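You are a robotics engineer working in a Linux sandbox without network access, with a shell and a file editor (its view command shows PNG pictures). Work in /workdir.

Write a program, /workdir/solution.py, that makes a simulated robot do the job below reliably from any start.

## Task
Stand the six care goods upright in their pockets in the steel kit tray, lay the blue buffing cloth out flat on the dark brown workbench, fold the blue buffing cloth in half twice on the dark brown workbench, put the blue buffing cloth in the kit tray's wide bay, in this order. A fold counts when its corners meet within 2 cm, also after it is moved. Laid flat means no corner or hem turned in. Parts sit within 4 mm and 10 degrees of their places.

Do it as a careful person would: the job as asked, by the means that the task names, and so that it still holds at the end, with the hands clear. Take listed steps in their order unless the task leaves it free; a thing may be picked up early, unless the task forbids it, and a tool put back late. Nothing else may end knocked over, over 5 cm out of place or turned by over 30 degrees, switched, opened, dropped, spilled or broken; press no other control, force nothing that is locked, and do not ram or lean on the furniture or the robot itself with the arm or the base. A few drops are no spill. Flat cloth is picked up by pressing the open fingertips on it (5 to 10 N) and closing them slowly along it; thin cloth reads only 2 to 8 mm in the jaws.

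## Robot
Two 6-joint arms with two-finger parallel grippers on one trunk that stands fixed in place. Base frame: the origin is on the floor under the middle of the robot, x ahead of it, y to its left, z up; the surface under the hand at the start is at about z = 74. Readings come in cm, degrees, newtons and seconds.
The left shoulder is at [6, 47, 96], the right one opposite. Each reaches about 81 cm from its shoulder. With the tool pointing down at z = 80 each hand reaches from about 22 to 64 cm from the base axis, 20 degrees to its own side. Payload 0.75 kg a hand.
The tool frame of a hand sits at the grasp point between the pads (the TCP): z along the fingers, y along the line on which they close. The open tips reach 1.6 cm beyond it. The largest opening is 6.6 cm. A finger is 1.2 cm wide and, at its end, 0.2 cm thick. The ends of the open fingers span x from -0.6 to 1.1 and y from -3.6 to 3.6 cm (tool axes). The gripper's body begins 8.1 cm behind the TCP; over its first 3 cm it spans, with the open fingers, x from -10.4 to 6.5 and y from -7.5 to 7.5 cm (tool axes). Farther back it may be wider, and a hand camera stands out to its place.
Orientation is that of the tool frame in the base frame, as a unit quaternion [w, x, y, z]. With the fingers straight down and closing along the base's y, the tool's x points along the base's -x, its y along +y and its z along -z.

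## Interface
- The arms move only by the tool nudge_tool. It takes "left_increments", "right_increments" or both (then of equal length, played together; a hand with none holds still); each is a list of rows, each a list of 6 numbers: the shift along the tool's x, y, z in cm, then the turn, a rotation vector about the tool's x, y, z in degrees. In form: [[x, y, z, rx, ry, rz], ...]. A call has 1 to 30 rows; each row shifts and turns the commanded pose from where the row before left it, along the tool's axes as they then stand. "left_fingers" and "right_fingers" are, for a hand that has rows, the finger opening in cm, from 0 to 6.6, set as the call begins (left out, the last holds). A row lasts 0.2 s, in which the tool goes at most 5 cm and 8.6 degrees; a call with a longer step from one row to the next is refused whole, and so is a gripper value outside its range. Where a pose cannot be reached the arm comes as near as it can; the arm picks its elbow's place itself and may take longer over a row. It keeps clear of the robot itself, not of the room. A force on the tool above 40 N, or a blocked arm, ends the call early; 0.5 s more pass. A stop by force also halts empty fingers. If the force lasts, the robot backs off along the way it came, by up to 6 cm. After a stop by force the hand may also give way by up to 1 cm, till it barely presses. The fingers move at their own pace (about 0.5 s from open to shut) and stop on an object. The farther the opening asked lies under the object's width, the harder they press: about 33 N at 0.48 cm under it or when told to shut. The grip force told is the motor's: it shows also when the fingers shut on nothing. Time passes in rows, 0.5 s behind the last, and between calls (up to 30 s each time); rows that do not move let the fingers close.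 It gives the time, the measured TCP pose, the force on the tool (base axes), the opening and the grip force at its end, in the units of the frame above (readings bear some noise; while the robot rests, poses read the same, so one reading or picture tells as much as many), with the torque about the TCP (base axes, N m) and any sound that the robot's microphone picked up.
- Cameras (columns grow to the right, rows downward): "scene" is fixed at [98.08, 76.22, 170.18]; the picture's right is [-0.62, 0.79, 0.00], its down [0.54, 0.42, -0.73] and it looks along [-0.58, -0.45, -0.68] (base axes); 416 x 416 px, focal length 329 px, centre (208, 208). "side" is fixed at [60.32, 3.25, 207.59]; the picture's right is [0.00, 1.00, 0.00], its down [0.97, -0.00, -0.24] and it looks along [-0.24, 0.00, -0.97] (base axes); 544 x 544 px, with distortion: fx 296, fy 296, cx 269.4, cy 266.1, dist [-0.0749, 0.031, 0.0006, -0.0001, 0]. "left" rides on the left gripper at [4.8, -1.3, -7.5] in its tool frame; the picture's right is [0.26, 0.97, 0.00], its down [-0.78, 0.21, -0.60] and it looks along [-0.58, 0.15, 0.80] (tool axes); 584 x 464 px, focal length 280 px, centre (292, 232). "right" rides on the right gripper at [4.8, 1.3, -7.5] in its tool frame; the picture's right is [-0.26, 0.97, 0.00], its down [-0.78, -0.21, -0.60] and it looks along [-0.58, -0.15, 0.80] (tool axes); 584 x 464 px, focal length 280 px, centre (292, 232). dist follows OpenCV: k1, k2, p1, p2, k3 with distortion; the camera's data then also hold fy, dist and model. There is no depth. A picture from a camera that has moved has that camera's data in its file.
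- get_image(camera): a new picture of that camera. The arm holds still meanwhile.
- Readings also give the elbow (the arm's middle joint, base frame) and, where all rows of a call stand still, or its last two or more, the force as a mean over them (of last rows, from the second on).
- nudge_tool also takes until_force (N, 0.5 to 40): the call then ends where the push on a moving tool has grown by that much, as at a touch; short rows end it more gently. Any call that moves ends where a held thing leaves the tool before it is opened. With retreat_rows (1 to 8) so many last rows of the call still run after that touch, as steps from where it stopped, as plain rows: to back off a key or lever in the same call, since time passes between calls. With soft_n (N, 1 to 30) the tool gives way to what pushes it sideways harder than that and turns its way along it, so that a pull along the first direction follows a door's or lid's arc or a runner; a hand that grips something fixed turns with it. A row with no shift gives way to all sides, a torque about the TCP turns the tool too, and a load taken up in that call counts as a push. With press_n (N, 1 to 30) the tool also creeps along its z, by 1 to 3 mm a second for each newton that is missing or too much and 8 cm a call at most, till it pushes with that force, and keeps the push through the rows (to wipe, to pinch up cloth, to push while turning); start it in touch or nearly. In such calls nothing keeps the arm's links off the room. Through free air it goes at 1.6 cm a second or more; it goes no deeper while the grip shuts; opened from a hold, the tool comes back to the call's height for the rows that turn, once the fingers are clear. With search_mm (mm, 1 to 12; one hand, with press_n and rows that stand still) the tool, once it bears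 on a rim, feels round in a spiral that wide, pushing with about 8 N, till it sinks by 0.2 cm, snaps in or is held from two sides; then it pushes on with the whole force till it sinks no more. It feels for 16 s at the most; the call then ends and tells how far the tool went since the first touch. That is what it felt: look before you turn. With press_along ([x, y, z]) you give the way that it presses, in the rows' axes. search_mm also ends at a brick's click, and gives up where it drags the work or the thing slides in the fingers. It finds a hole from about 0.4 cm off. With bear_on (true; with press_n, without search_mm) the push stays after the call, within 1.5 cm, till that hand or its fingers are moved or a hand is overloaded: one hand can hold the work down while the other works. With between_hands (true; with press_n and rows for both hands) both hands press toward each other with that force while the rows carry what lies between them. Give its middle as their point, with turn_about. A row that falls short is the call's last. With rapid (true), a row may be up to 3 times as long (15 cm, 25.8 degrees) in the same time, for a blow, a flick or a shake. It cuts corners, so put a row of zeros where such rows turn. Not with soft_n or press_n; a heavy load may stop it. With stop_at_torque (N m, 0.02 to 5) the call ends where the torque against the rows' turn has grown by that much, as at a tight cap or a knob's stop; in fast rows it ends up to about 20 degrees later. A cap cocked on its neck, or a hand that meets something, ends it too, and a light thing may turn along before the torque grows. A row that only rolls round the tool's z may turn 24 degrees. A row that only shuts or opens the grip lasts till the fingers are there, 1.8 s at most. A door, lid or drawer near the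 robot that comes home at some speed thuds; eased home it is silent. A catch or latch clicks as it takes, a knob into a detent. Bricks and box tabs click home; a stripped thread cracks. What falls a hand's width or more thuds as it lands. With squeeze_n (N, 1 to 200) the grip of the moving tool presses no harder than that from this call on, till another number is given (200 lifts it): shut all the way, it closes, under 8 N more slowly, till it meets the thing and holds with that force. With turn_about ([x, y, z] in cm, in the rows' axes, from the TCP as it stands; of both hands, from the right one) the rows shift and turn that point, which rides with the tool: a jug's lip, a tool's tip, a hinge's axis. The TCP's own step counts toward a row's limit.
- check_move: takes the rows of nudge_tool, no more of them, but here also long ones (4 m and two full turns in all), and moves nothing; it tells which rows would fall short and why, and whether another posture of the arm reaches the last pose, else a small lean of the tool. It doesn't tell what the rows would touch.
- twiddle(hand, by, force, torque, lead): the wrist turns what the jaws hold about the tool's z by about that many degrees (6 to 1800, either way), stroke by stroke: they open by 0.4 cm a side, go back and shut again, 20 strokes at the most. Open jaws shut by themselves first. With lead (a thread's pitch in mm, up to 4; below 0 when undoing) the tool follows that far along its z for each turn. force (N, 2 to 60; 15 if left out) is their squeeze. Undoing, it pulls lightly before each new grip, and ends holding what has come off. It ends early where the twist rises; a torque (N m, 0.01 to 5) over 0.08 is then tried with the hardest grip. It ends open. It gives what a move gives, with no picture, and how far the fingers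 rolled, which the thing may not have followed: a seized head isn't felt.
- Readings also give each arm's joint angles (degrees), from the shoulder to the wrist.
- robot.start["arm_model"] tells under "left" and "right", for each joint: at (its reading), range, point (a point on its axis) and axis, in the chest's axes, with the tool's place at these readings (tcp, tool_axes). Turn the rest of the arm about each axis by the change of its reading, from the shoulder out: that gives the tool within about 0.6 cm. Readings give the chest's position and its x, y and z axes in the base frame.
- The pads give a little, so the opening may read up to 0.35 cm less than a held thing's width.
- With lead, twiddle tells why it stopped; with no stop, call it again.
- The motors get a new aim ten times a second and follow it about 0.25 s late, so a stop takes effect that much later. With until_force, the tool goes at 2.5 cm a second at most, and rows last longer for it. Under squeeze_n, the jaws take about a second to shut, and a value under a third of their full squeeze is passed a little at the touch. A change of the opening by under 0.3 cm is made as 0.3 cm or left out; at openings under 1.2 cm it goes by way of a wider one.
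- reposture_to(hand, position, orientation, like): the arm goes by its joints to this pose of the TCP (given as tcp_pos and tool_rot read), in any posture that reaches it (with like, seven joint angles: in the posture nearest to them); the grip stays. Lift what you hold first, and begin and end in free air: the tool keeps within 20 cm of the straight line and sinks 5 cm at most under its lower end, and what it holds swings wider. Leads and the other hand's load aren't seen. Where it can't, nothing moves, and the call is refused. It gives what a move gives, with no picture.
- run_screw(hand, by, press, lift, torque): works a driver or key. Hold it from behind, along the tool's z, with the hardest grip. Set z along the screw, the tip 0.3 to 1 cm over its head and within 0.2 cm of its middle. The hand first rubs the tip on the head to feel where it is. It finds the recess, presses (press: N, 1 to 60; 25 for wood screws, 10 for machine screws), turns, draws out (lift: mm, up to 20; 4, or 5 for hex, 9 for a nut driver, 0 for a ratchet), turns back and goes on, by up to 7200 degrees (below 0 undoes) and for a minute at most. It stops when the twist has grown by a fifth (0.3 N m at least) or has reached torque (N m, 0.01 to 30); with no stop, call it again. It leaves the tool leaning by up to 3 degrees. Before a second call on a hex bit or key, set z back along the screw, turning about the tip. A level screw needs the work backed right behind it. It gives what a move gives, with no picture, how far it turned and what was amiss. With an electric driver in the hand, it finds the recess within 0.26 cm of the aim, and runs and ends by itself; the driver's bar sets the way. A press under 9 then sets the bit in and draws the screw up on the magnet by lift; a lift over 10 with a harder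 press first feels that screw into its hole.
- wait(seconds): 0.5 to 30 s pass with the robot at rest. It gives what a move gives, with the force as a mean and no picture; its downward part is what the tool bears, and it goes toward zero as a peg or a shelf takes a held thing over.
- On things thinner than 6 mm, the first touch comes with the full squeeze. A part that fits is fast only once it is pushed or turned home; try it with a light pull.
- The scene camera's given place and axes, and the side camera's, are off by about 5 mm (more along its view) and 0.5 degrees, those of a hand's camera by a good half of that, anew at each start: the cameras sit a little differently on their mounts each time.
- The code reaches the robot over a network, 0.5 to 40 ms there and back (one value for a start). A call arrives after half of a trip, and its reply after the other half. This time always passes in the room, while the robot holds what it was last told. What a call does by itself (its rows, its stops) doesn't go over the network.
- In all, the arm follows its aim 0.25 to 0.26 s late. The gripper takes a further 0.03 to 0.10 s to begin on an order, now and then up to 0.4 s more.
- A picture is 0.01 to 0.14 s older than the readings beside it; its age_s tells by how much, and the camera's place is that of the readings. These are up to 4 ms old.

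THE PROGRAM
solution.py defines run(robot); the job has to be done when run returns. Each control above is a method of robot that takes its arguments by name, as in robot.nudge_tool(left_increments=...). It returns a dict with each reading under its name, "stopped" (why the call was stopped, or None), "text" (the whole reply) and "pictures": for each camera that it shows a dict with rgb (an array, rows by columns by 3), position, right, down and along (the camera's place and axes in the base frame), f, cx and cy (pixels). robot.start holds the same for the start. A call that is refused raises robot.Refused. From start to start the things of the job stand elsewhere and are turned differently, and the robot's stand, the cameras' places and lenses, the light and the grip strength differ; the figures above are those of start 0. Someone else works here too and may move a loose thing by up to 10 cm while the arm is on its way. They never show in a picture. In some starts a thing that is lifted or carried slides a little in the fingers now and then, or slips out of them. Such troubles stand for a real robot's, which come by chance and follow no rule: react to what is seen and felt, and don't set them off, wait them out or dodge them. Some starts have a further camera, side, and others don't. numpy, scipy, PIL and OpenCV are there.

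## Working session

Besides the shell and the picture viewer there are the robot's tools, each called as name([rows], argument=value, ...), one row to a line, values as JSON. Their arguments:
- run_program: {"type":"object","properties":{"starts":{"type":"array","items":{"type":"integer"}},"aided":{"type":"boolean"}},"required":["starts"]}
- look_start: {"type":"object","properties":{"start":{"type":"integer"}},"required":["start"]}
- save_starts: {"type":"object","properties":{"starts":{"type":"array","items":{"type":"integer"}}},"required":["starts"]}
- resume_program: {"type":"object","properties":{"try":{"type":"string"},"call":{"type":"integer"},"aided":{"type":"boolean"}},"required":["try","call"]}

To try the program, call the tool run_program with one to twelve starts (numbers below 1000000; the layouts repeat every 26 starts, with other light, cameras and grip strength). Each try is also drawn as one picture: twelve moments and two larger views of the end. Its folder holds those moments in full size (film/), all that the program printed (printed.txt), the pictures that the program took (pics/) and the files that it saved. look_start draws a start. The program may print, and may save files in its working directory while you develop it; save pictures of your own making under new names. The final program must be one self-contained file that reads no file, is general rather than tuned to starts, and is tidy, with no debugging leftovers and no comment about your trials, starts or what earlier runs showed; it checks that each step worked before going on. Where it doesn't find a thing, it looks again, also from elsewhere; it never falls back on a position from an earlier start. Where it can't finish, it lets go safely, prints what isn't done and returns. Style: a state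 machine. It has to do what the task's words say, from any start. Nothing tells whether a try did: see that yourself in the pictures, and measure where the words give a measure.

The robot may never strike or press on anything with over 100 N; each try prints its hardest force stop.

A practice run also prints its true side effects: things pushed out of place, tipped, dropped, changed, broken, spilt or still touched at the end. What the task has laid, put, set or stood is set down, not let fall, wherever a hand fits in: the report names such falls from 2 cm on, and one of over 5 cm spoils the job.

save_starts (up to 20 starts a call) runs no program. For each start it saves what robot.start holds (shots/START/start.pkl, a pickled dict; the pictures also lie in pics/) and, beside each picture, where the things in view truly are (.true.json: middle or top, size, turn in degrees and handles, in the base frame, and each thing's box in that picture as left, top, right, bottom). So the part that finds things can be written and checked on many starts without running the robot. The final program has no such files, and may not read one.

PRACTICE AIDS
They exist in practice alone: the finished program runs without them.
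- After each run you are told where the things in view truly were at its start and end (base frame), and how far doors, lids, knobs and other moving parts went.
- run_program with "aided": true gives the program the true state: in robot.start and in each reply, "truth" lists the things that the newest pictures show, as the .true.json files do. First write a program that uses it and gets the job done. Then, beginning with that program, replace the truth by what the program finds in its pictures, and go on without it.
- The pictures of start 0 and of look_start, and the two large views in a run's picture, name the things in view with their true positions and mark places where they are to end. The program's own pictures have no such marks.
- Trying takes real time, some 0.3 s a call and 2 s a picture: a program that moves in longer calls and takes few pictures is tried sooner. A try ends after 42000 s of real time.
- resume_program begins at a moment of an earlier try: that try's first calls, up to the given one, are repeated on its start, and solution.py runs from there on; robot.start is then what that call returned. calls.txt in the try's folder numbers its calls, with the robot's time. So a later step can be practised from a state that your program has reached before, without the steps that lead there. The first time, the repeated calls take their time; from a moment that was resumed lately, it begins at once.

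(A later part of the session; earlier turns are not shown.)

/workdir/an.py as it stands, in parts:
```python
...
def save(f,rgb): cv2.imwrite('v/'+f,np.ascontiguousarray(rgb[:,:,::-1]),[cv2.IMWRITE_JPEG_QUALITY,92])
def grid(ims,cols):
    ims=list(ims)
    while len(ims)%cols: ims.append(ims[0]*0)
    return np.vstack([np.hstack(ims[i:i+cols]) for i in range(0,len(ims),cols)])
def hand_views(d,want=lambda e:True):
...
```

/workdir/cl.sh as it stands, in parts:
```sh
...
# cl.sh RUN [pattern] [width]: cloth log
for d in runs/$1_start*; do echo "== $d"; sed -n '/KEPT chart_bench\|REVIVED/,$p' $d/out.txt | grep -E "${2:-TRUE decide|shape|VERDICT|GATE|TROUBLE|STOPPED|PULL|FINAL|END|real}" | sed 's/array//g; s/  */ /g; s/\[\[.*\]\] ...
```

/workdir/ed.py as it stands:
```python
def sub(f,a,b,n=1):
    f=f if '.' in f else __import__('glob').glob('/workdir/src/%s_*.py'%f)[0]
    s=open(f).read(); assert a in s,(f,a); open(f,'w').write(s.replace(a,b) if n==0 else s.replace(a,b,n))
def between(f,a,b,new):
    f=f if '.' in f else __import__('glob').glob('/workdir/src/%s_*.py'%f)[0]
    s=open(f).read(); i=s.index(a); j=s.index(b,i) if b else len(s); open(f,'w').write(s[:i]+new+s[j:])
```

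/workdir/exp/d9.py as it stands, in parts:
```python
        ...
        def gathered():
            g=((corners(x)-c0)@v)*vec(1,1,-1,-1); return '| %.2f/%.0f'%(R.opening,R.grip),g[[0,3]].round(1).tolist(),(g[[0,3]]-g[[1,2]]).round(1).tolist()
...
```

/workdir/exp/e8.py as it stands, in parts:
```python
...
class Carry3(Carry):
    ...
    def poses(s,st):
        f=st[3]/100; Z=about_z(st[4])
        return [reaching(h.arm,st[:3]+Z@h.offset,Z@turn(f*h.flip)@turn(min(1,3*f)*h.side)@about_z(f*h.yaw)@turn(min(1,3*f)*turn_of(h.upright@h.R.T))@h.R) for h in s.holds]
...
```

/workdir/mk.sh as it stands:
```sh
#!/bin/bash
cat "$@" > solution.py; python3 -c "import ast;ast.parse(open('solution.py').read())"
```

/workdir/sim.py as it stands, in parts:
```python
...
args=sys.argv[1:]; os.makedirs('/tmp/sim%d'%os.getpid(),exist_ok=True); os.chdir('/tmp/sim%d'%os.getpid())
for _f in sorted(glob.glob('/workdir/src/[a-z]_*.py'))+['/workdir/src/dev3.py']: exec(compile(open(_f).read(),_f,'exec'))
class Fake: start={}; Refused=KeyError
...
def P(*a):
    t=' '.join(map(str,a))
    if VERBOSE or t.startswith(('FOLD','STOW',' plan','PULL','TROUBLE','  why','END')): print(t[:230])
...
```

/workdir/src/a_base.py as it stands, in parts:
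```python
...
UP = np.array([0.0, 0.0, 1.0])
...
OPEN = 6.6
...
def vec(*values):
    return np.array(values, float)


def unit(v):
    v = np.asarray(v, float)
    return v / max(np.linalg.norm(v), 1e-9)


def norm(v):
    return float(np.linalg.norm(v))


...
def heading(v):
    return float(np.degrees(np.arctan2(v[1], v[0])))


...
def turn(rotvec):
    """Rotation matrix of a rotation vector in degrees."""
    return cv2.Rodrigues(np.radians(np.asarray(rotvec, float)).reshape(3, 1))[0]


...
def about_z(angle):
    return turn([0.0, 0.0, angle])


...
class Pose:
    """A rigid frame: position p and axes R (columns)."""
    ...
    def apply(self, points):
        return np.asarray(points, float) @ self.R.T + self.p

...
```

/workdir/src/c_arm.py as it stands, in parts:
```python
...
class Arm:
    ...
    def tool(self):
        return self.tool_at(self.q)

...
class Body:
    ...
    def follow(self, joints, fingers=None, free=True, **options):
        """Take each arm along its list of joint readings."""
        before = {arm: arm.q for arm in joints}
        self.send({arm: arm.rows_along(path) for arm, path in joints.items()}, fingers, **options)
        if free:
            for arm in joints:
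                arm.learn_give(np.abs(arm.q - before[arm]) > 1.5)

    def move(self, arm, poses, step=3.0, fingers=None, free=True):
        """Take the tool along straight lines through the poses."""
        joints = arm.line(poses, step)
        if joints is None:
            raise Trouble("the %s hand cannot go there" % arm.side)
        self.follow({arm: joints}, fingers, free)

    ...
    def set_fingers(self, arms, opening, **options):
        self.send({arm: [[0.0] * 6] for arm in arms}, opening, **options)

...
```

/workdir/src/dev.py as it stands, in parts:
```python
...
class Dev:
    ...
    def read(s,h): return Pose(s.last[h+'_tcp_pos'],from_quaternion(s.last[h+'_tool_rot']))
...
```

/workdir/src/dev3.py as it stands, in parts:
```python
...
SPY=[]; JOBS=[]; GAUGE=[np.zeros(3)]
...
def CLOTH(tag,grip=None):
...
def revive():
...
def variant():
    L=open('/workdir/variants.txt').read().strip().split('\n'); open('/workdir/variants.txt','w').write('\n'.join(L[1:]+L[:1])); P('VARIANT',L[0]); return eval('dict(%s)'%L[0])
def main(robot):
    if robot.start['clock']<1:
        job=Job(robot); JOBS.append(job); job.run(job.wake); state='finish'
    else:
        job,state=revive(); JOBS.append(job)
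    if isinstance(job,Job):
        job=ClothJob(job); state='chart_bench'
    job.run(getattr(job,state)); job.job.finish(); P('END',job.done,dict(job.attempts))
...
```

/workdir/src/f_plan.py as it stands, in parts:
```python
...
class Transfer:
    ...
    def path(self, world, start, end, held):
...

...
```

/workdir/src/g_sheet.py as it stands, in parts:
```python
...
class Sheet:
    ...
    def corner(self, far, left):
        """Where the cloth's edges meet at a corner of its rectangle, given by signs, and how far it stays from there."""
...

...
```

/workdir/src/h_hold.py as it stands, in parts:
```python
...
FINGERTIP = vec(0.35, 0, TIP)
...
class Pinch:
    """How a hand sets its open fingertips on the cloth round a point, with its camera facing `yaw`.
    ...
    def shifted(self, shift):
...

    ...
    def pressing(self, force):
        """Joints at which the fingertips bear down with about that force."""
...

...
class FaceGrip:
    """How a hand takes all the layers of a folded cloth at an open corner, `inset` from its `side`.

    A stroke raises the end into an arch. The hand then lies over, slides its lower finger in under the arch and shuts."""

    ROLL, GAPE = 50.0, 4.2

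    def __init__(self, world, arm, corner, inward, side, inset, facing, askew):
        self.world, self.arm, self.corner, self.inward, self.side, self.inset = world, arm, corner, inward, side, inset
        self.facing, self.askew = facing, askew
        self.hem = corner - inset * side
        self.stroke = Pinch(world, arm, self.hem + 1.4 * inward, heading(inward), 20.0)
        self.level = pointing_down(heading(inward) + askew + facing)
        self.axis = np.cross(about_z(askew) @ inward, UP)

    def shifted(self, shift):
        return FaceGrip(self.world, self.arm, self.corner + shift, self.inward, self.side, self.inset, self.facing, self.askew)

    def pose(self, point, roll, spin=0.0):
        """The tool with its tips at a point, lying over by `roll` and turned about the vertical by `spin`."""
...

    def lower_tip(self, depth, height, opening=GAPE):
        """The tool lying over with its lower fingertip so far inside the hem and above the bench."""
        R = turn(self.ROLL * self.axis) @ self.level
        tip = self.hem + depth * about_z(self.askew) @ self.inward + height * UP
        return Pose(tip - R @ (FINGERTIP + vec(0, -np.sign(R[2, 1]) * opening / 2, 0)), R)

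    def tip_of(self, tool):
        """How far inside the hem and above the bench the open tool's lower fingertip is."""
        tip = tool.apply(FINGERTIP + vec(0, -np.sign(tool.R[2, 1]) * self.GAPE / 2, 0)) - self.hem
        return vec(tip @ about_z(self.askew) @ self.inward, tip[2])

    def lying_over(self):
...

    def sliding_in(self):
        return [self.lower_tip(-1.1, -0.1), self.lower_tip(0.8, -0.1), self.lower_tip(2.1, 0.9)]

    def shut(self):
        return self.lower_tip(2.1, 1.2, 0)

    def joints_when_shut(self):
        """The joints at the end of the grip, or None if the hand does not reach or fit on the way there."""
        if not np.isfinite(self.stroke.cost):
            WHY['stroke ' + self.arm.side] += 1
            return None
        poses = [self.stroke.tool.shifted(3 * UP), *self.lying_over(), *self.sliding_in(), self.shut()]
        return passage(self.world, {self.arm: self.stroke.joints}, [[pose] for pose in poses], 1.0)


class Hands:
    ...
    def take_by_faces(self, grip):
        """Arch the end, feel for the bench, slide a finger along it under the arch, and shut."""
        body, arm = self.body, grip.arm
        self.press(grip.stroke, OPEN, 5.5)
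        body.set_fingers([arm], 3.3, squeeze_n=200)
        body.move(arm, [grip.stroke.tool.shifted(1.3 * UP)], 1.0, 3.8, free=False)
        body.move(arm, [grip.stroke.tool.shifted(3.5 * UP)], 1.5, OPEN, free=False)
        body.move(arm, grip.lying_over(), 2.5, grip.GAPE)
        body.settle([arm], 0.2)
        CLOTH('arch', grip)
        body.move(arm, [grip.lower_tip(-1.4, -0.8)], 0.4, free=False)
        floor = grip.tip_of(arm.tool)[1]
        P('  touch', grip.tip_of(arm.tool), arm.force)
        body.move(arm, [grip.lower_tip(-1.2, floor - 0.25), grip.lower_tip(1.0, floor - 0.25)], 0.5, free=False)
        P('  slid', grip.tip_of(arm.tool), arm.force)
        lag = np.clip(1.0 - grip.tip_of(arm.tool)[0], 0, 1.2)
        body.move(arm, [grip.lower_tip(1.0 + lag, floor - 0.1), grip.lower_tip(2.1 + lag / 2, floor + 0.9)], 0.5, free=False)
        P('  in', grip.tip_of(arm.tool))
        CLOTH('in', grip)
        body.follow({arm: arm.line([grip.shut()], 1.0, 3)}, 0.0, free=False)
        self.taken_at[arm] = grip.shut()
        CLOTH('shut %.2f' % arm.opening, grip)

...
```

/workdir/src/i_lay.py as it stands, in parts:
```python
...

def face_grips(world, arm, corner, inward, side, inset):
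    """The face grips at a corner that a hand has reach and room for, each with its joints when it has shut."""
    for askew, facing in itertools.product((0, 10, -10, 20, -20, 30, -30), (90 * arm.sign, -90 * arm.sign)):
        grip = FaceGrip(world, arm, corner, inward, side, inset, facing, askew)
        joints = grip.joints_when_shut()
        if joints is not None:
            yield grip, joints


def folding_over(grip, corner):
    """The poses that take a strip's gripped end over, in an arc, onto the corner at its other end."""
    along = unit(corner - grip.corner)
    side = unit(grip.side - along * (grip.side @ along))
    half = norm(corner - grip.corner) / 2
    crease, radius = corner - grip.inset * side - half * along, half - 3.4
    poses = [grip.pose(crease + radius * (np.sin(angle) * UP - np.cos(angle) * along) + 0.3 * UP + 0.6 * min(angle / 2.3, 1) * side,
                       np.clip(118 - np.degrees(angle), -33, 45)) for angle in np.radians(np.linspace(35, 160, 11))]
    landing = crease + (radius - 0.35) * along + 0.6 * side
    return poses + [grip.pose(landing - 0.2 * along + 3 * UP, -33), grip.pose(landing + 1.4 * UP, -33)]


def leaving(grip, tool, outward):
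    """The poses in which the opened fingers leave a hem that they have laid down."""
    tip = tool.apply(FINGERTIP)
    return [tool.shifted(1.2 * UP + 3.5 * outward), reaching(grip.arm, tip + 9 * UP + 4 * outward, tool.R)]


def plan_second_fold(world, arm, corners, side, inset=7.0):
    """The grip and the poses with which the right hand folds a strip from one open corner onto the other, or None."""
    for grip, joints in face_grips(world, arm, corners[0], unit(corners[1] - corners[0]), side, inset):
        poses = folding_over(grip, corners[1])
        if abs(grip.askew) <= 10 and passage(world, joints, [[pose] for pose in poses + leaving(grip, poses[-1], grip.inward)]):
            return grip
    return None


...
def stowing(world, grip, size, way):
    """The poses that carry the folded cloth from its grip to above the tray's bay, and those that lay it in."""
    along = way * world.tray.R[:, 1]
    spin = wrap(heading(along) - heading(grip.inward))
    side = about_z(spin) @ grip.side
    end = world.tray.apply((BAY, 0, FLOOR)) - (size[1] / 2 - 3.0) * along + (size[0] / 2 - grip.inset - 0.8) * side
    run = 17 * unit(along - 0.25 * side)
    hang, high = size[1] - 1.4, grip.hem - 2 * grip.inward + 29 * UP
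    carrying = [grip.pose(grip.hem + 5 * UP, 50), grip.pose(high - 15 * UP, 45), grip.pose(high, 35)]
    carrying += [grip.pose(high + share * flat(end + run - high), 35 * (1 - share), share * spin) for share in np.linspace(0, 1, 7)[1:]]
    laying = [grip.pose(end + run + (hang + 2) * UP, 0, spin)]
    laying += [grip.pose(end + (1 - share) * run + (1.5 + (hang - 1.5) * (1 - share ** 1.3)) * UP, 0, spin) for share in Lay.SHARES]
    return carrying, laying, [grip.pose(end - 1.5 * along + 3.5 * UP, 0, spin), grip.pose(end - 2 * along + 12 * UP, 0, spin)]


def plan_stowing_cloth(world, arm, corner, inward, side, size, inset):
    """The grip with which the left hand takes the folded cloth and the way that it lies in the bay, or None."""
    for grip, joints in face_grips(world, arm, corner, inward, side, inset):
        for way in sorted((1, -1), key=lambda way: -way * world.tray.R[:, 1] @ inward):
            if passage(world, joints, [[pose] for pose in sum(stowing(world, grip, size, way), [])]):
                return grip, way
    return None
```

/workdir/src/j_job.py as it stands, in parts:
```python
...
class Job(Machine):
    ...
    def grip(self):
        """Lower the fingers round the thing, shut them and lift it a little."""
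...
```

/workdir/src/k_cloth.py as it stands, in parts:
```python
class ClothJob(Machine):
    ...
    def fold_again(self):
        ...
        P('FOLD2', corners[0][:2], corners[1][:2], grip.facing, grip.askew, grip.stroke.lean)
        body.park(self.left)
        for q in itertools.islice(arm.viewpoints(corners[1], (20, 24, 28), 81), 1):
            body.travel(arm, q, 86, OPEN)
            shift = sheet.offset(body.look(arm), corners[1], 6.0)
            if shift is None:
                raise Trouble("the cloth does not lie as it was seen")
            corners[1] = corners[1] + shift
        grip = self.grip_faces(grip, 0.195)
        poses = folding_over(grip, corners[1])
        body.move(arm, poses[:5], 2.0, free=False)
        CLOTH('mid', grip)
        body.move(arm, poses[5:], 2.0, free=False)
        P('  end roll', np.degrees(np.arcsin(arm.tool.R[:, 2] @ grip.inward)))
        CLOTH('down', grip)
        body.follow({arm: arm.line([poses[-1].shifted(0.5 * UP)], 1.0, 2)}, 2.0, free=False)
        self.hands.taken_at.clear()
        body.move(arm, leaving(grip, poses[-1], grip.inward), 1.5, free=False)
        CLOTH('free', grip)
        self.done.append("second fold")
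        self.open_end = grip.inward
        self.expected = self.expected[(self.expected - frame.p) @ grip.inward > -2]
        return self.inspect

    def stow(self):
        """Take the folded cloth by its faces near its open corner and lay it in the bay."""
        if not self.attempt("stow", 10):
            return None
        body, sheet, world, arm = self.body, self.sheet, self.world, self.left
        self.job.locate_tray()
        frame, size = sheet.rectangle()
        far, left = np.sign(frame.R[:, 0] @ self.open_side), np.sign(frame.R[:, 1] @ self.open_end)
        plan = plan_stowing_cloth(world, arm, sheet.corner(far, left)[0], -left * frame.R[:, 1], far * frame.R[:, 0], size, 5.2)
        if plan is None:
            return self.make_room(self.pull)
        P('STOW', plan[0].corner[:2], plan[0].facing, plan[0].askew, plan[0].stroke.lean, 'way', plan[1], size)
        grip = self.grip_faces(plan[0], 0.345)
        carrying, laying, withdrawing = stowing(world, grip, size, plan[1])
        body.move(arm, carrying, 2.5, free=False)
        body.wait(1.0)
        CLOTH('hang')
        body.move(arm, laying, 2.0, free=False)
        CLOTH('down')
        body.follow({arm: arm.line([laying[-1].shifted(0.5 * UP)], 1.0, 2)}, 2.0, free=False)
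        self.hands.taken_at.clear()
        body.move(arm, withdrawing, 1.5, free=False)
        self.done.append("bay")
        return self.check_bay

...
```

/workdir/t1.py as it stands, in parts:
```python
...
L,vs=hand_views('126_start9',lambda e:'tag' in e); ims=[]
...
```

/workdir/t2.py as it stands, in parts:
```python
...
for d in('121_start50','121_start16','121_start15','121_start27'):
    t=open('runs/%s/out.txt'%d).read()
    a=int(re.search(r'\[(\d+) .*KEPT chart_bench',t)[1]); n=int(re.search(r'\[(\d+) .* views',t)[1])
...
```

View /workdir/v/a.jpg

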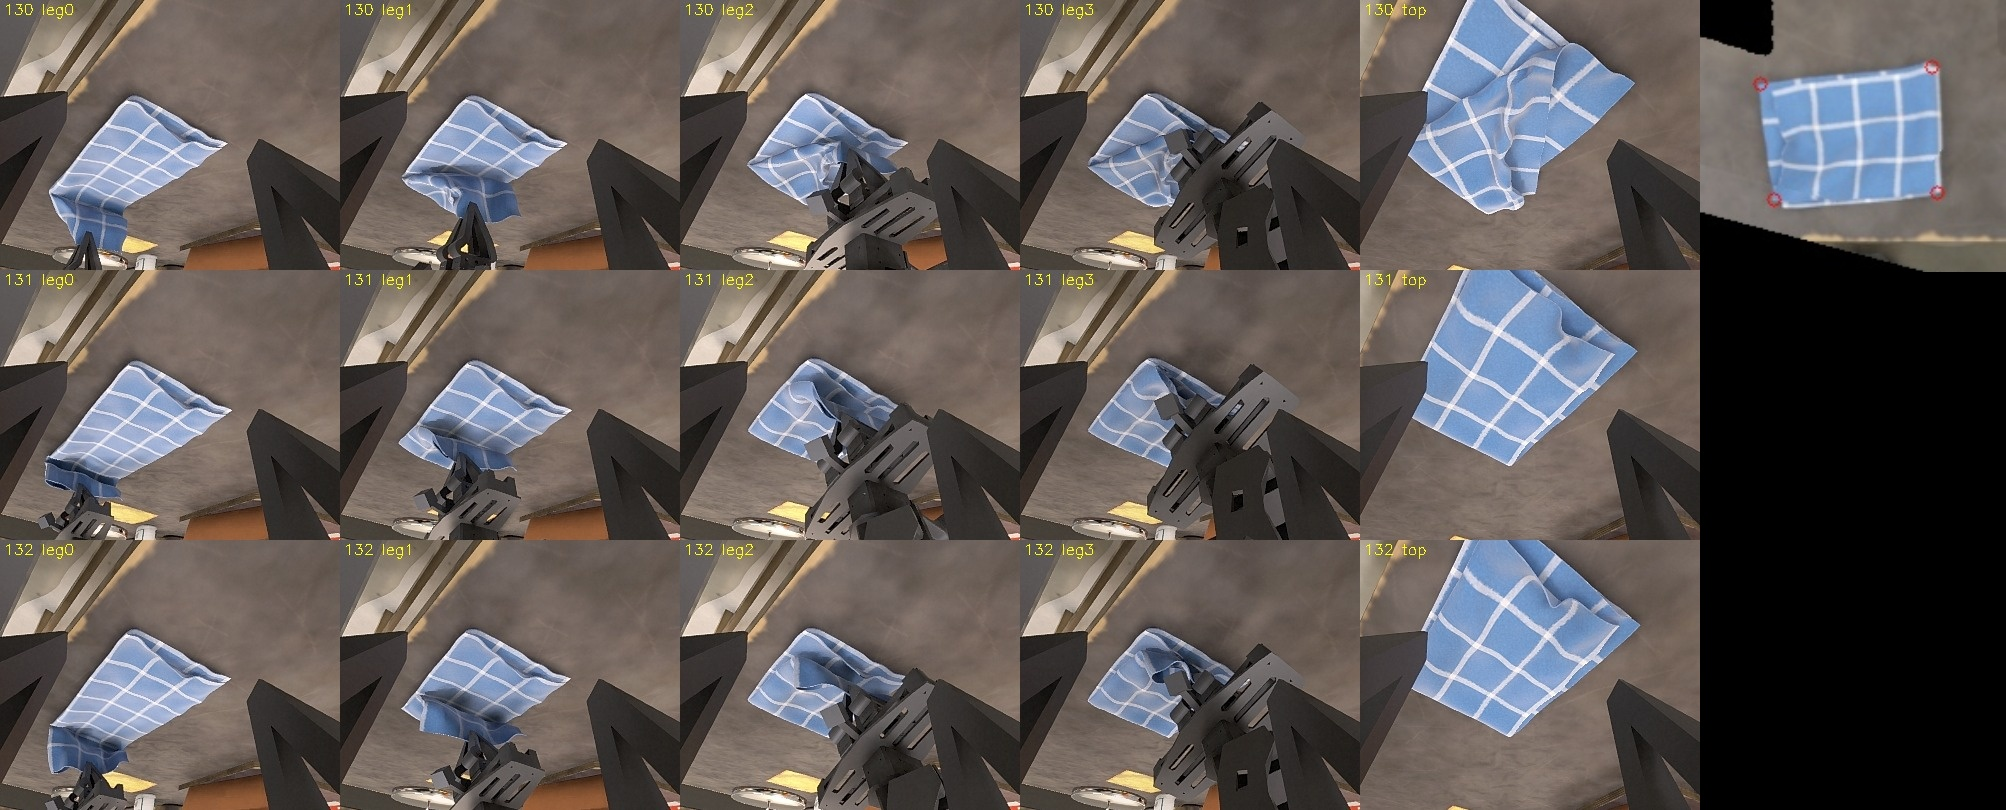

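```bash
cd /workdir; cat ed.py; python3 - <<'E'
from ed import *
between('i','def folding_over','def plan_second_fold','''def folding_over(grip, corner):
    """The poses that roll a strip's gripped end over and draw it, low enough for its wings to stand, onto the corner at the other end."""
    along = unit(corner - grip.corner)
    side = unit(grip.side - along * (grip.side @ along))
    half = norm(corner - grip.corner) / 2
    crease, run = corner - grip.inset * side - half * along, half - grip.DEPTH - 0.5
    stations = ((-0.92, 3.0, 38), (-0.76, 5.2, 5), (-0.46, 5.5, -25), (0, 5.0, -22), (0.44, 4.7, -22), (0.82, 3.7, -22), (0.97, 2.6, -27), (1, 1.2, -40))
    return [grip.pose(crease + share * run * along + height * UP + 0.6 * min(share + 1, 1) * side, roll) for share, height, roll in stations]


def leaving(grip, tool, outward):
    """The poses in which the opened fingers leave a hem that they have laid down."""
    tip = tool.apply(FINGERTIP) + 3.5 * outward
    return [grip.pose(tip + 1.4 * UP, -28), grip.pose(tip + 9 * UP, -10)]


''')
sub('i','inset=7.0','inset=7.6')
sub('h','ROLL, GAPE = 50.0, 4.2','ROLL, GAPE, DEPTH, ANCHOR, ARCH = 50.0, 4.2, 2.1, 0.0, 3.3')
between('h','    def lower_tip','    def tip_of','''    def lower_tip(self, depth, height, slid=0.0, shut=False):
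        """The tool lying over with its lower fingertip so far inside the hem, above the bench and on toward the corner."""
        R = turn((48 if shut else self.ROLL) * self.axis) @ self.level
        tip = self.hem + depth * about_z(self.askew) @ self.inward + height * UP + slid * self.side
        return Pose(tip - R @ (FINGERTIP + vec(0, 0 if shut else -np.sign(R[2, 1]) * self.GAPE / 2, 0)), R)

''')
between('h','    def sliding_in','    def joints_when_shut','''    def sliding_in(self):
        return [self.lower_tip(-1.1, -0.1), self.lower_tip(self.DEPTH, 0.5), self.lower_tip(self.DEPTH, 0.5, self.slide)]

    def shut(self):
        return self.lower_tip(self.DEPTH, 1.2, self.slide, True)

''')
sub('h','inset, facing, askew):\n','inset, slide, facing, askew):\n')
sub('h','self.facing, self.askew = facing, askew','self.slide, self.facing, self.askew = slide, facing, askew')
sub('h','self.side, self.inset, self.facing','self.side, self.inset, self.slide, self.facing')
sub('h','self.stroke = Pinch(world, arm, self.hem + 1.4 * inward, heading(inward), 20.0)','self.stroke = Pinch(world, arm, self.hem + 1.4 * inward - self.ANCHOR * side, heading(inward), 20.0)')
between('h','        body.set_fingers([arm], 3.3, squeeze_n=200)','        body.move(arm, grip.lying_over()','''        gathered = grip.stroke.shifted(grip.ANCHOR * grip.side)
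        body.follow({arm: np.linspace(arm.goal, gathered.pressing(5.5), 3)[1:]}, grip.ARCH, free=False, squeeze_n=200)
        body.move(arm, [gathered.tool.shifted(1.3 * UP)], 1.0, grip.ARCH + 0.5, free=False)
        body.move(arm, [gathered.tool.shifted(3.5 * UP)], 1.5, OPEN, free=False)
''')
between('h','        body.move(arm, [grip.lower_tip(-1.2, floor - 0.25)','        P(\'  in\'','''        body.move(arm, [grip.lower_tip(-1.2, floor - 0.25), grip.lower_tip(grip.DEPTH - 1.1, floor - 0.25)], 0.5, free=False)
        P('  slid', grip.tip_of(arm.tool), arm.force)
        lag = np.clip(grip.DEPTH - 1.1 - grip.tip_of(arm.tool)[0], 0, 1.2)
        body.move(arm, [grip.lower_tip(grip.DEPTH - 1.1 + lag, floor - 0.1), grip.lower_tip(grip.DEPTH + lag / 2, floor + 0.6),
                        grip.lower_tip(grip.DEPTH + lag / 2, floor + 0.6, grip.slide)], 0.5, free=False)
''')
sub('i','def face_grips(world, arm, corner, inward, side, inset):','def face_grips(world, arm, corner, inward, side, inset, slide=0.0):')
sub('i','side, inset, facing, askew)','side, inset, slide, facing, askew)')
sub('i','side, size, inset):','side, size, inset, slide):')
sub('i','for grip, joints in face_grips(world, arm, corner, inward, side, inset):','for grip, joints in face_grips(world, arm, corner, inward, side, inset, slide):')
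sub('i','(size[0] / 2 - grip.inset - 0.8) * side','(size[0] / 2 - grip.inset + grip.slide - 0.3) * side')
sub('i','along - 0.25 * side','along - V.get("diag", 0.45) * side')
sub('i','high = size[1] - 1.4, grip.hem - 2','high = size[1] - 1.0, grip.hem + grip.slide * grip.side - 2')
sub('i','grip.pose(grip.hem + 5 * UP, 50)','grip.pose(high - 24 * UP + 2 * grip.inward, 48)')
sub('k','size, 5.2)','size, V.get("inset", 5.8), V.get("slide", 2.6))')
sub('k','grip, 0.195','grip, 0.215')
sub('k','''        body.move(arm, poses[:5], 2.0, free=False)
        CLOTH('mid', grip)
        body.move(arm, poses[5:], 2.0, free=False)
        P('  end roll', np.degrees(np.arcsin(arm.tool.R[:, 2] @ grip.inward)))
        CLOTH('down', grip)
''','''        body.move(arm, poses, 2.0, free=False)
''')
sub('h',"        CLOTH('in', grip)\n","")
s=open('src/dev3.py').read()
s=s.replace("SPY=[];","V={}; SPY=[];").replace("        job,state=revive(); JOBS.append(job)\n","        job,state=revive(); JOBS.append(job); V.update(variant())\n        for k in V:\n            if k.isupper(): setattr(FaceGrip,k,V[k])\n")
open('src/dev3.py','w').write(s)
E
cat > variants.txt <<'E'
ROLL=58.,GAPE=6.0,DEPTH=2.7,ANCHOR=1.0
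ROLL=58.,GAPE=6.0,DEPTH=2.7,ANCHOR=0.
E
echo "goods=0,gate=0,once=1,real=900" > opts.txt; ./mk.sh src/[a-k]_*.py src/dev3.py
cat > wv.py <<'E'
exec(open('an.py').read())
import re
ims=[]; runs=sys.argv[1:]; N=8
for r in runs:
    d=os.path.basename(glob.glob('runs/%s_start*'%r)[0]); L,vs=hand_views(d,lambda e:'tag' in e and not e['tag'].startswith('free')); row=[]
    for v in vs[:N]:
        im=(255*(v.rgb/255.)**0.75).astype(np.uint8); im=im[0:330,130:470] if v.e['tag']!='bay' else im[0:388,92:492]; im=cv2.resize(im,(238,231),interpolation=cv2.INTER_AREA)
        cv2.putText(im,'%s %s'%(r,v.e.get('tag','')),(3,14),0,0.5,(255,255,0),1); row.append(im)
    row=row[:N-1]+[cv2.resize(cv2.imread(f)[60:200,78:222,::-1],(238,231)) for f in sorted(glob.glob('runs/%s/sheet*'%d))[:1]]
    ims+=row+[np.zeros((231,238,3),np.uint8)]*(N-len(row))
    print(r,*[re.sub(r' +',' ',re.sub(r'\[\[.*\]\]','',l.split('] ',1)[-1])).replace('TRUE ','')[:150] for l in open('runs/%s/out.txt'%d) if any(k in l for k in('VARIANT','TRUE sh','TRUE fr','TRUE ha','TRUE do','FINAL','TROUBLE','STOPPED','Error','line ','shape'))],end='')
save('a.jpg',grid(ims,N))
E
python3 -u sim.py 9 | tail -4 | cut -c1-200
```

```text
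def sub(f,a,b,n=1):
    f=f if '.' in f else __import__('glob').glob('/workdir/src/%s_*.py'%f)[0]
    s=open(f).read(); assert a in s,(f,a); open(f,'w').write(s.replace(a,b) if n==0 else s.replace(a,b,n))
def between(f,a,b,new):
    f=f if '.' in f else __import__('glob').glob('/workdir/src/%s_*.py'%f)[0]
    s=open(f).read(); i=s.index(a); j=s.index(b,i) if b else len(s); open(f,'w').write(s[:i]+new+s[j:])
FOLD1 [(array([41.5, 12. ]), -90, 0.0), (array([ 41.5, -22.8]), 90, 0.0)] lay [ 35.5 -23.5] 0 -1 cost 6.1
FOLD2 [ 42.8 -42.8] [42.8 -4. ] -90 0 0.0
STOW [42.8 -4. ] 90 0 12.0 way -1 [14.6 19.4]
END ['flat', 'first fold', 'second fold', 'bay'] {'spread': 4, 'pull': 1, 'first fold': 1, 'second fold': 1, 'stow': 1} calls 192 sim 377 cpu 10
```

resume_program(try="125_start9", call=290, aided=true)

```text
start 9: the program ran to its end; ended at 686 s after 86 calls; force stops 0; side effects: none; picture: runs/133_start9/film.png
truly, at the start (base frame, cm): steel kit tray middle [37.7, 30.6, 75.4], turned -90.0 degrees; polish bottle middle [58.1, 51.8, 78.4], turned -51.0 degrees; wax jar middle [66.2, 19.2, 76.0], turned 170.0 degrees; buffing bar middle [59.6, 37.8, 77.1], turned -96.0 degrees; buffing bar middle [75.8, 47.4, 77.1], turned 123.0 degrees; scouring block middle [58.9, 43.6, 76.3], turned 135.0 degrees; hand brush middle [54.4, 17.9, 76.5], turned -58.0 degrees; blue buffing cloth middle [44.3, -0.5, 76.3], its own corners [[46.8, -5.8, 74.1], [55.5, -4.8, 74.1], [48.4, -5.9, 78.7], [31.8, 4.2, 74.1]], 21% lying open; dark brown workbench top [60.0, -20.5, 74.0], turned -90.0 degrees; kit tray's wide bay top [37.7, 27.1, 74.4], turned -90.0 degrees; sleeve nut middle [88.9, 34.0, 93.5], turned -90.0 degrees; washer middle [89.9, 34.0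, 93.0], turned -90.0 degrees
truly, at the end (base frame, cm): steel kit tray middle [37.7, 30.6, 75.4], turned -90.0 degrees; polish bottle middle [58.1, 51.8, 78.4], turned -51.0 degrees; wax jar middle [66.2, 19.2, 76.0], turned 170.0 degrees; buffing bar middle [59.6, 37.8, 77.1], turned -96.0 degrees; buffing bar middle [75.8, 47.4, 77.1], turned 123.0 degrees; scouring block middle [58.9, 43.6, 76.3], turned 135.0 degrees; hand brush middle [54.4, 17.9, 76.5], turned -58.0 degrees; blue buffing cloth middle [38.5, 26.3, 75.7], its own corners [[28.0, 33.7, 76.4], [28.4, 34.6, 75.5], [29.5, 35.8, 77.0], [50.9, 33.1, 75.5]], 28% lying open; dark brown workbench top [60.0, -20.5, 74.0], turned -90.0 degrees; kit tray's wide bay top [37.7, 27.1, 74.4], turned -90.0 degrees
```

resume_program(try="125_start9", call=290, aided=true)

```text
start 9: the program ran to its end; ended at 651 s after 66 calls; force stops 0; side effects: none; picture: runs/134_start9/film.png
truly, at the start (base frame, cm): steel kit tray middle [37.7, 30.6, 75.4], turned -90.0 degrees; polish bottle middle [58.1, 51.8, 78.4], turned -51.0 degrees; wax jar middle [66.2, 19.2, 76.0], turned 170.0 degrees; buffing bar middle [59.6, 37.8, 77.1], turned -96.0 degrees; buffing bar middle [75.8, 47.4, 77.1], turned 123.0 degrees; scouring block middle [58.9, 43.6, 76.3], turned 135.0 degrees; hand brush middle [54.4, 17.9, 76.5], turned -58.0 degrees; blue buffing cloth middle [44.3, -0.5, 76.3], its own corners [[46.8, -5.8, 74.1], [55.5, -4.8, 74.1], [48.4, -5.9, 78.7], [31.8, 4.2, 74.1]], 21% lying open; dark brown workbench top [60.0, -20.5, 74.0], turned -90.0 degrees; kit tray's wide bay top [37.7, 27.1, 74.4], turned -90.0 degrees; sleeve nut middle [88.9, 34.0, 93.5], turned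 -90.0 degrees; washer middle [89.9, 34.0, 93.0], turned -90.0 degrees
truly, at the end (base frame, cm): steel kit tray middle [37.7, 30.6, 75.4], turned -90.0 degrees; polish bottle middle [58.1, 51.8, 78.4], turned -51.0 degrees; wax jar middle [66.2, 19.2, 76.0], turned 170.0 degrees; buffing bar middle [59.6, 37.8, 77.1], turned -96.0 degrees; buffing bar middle [75.8, 47.4, 77.1], turned 123.0 degrees; scouring block middle [58.9, 43.6, 76.3], turned 135.0 degrees; hand brush middle [54.4, 17.9, 76.5], turned -58.0 degrees; blue buffing cloth middle [34.9, 27.5, 75.5], its own corners [[26.7, 35.0, 78.4], [27.3, 35.0, 77.3], [28.3, 35.3, 79.4], [29.5, 34.1, 77.4]], 23% lying open; dark brown workbench top [60.0, -20.5, 74.0], turned -90.0 degrees; kit tray's wide bay top [37.7, 27.1, 74.4], turned -90.0 degrees
```

```bash
cd /workdir; python3 wv.py 133 134
```

```text
133 VARIANT ROLL=58.,GAPE=6.0,DEPTH=2.7,ANCHOR=1.0
 shut 0.22 in [39.6 38.7 -0.7 0.1] side [6.8 6.8 7.8 6. ] z [0.1 0.3 0.2 0.6] top 77.2 max 40.3
 free in [39.8 39.3 39.4 35.9] side [6.9 7.2 8.9 4.5] z [0.1 0.2 0.5 3.7] top 78.1 max 6.5
  shape [16.75 20.49] [12.23 1.01]
  shape [16.75 20.49] [0.67 1.01]
 TROUBLE stow the left hand cannot go there
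  shape [16.21 20.52] [12.31 1.01]
  shape [16.21 20.52] [0.38 1.01]
 shut 0.36 in [1.3 1.7 2.1 3.6] side [4.3 5.4 7.1 5.2] z [2.2 1.9 2.8 1. ] top 76.8 max 3.0
 hang open 0.12 top 104.9 gaps [ 1.4 1.8 2.8 22.1 22.6 22.6] level 3.0
 down open 0.27 top 79.9 gaps [ 1.4 1.9 3. 19.7 20.6 20.7] level 20.6
 FINAL open 0.28 top 79.9 gaps [ 1.3 2.2 2.6 21.6 22.5 22.9] level 22.9
134 VARIANT ROLL=58.,GAPE=6.0,DEPTH=2.7,ANCHOR=0.
 shut 0.22 in [39.3 38.5 -0.9 0.4] side [7.1 7.1 6.7 4.8] z [0.1 0.3 0.5 1. ] top 77.0 max 40.1
 free in [39.4 38.6 39.6 37.6] side [7.2 7.5 7.6 6.2] z [0.1 0.2 0.5 0.7] top 79.0 max 2.5
  shape [15.44 21.12] [12.27 0.74]
  shape [15.44 21.12] [0.47 0.74]
 shut 0.40 in [1.3 1.6 1.4 2.5] side [6.6 6.7 6.3 5.2] z [2.6 2.4 4.2 2.9] top 78.8 max 2.0
 hang open 0.09 top 106.4 gaps [0.6 1.8 1.9 2. 2. 2.1] level 1.8
 down open 0.21 top 79.7 gaps [0.4 1.7 1.8 1.9 2. 2.2] level 1.7
 FINAL open 0.23 top 79.6 gaps [1.3 1.9 2.3 2.4 2.6 3.1] level 2.9
```

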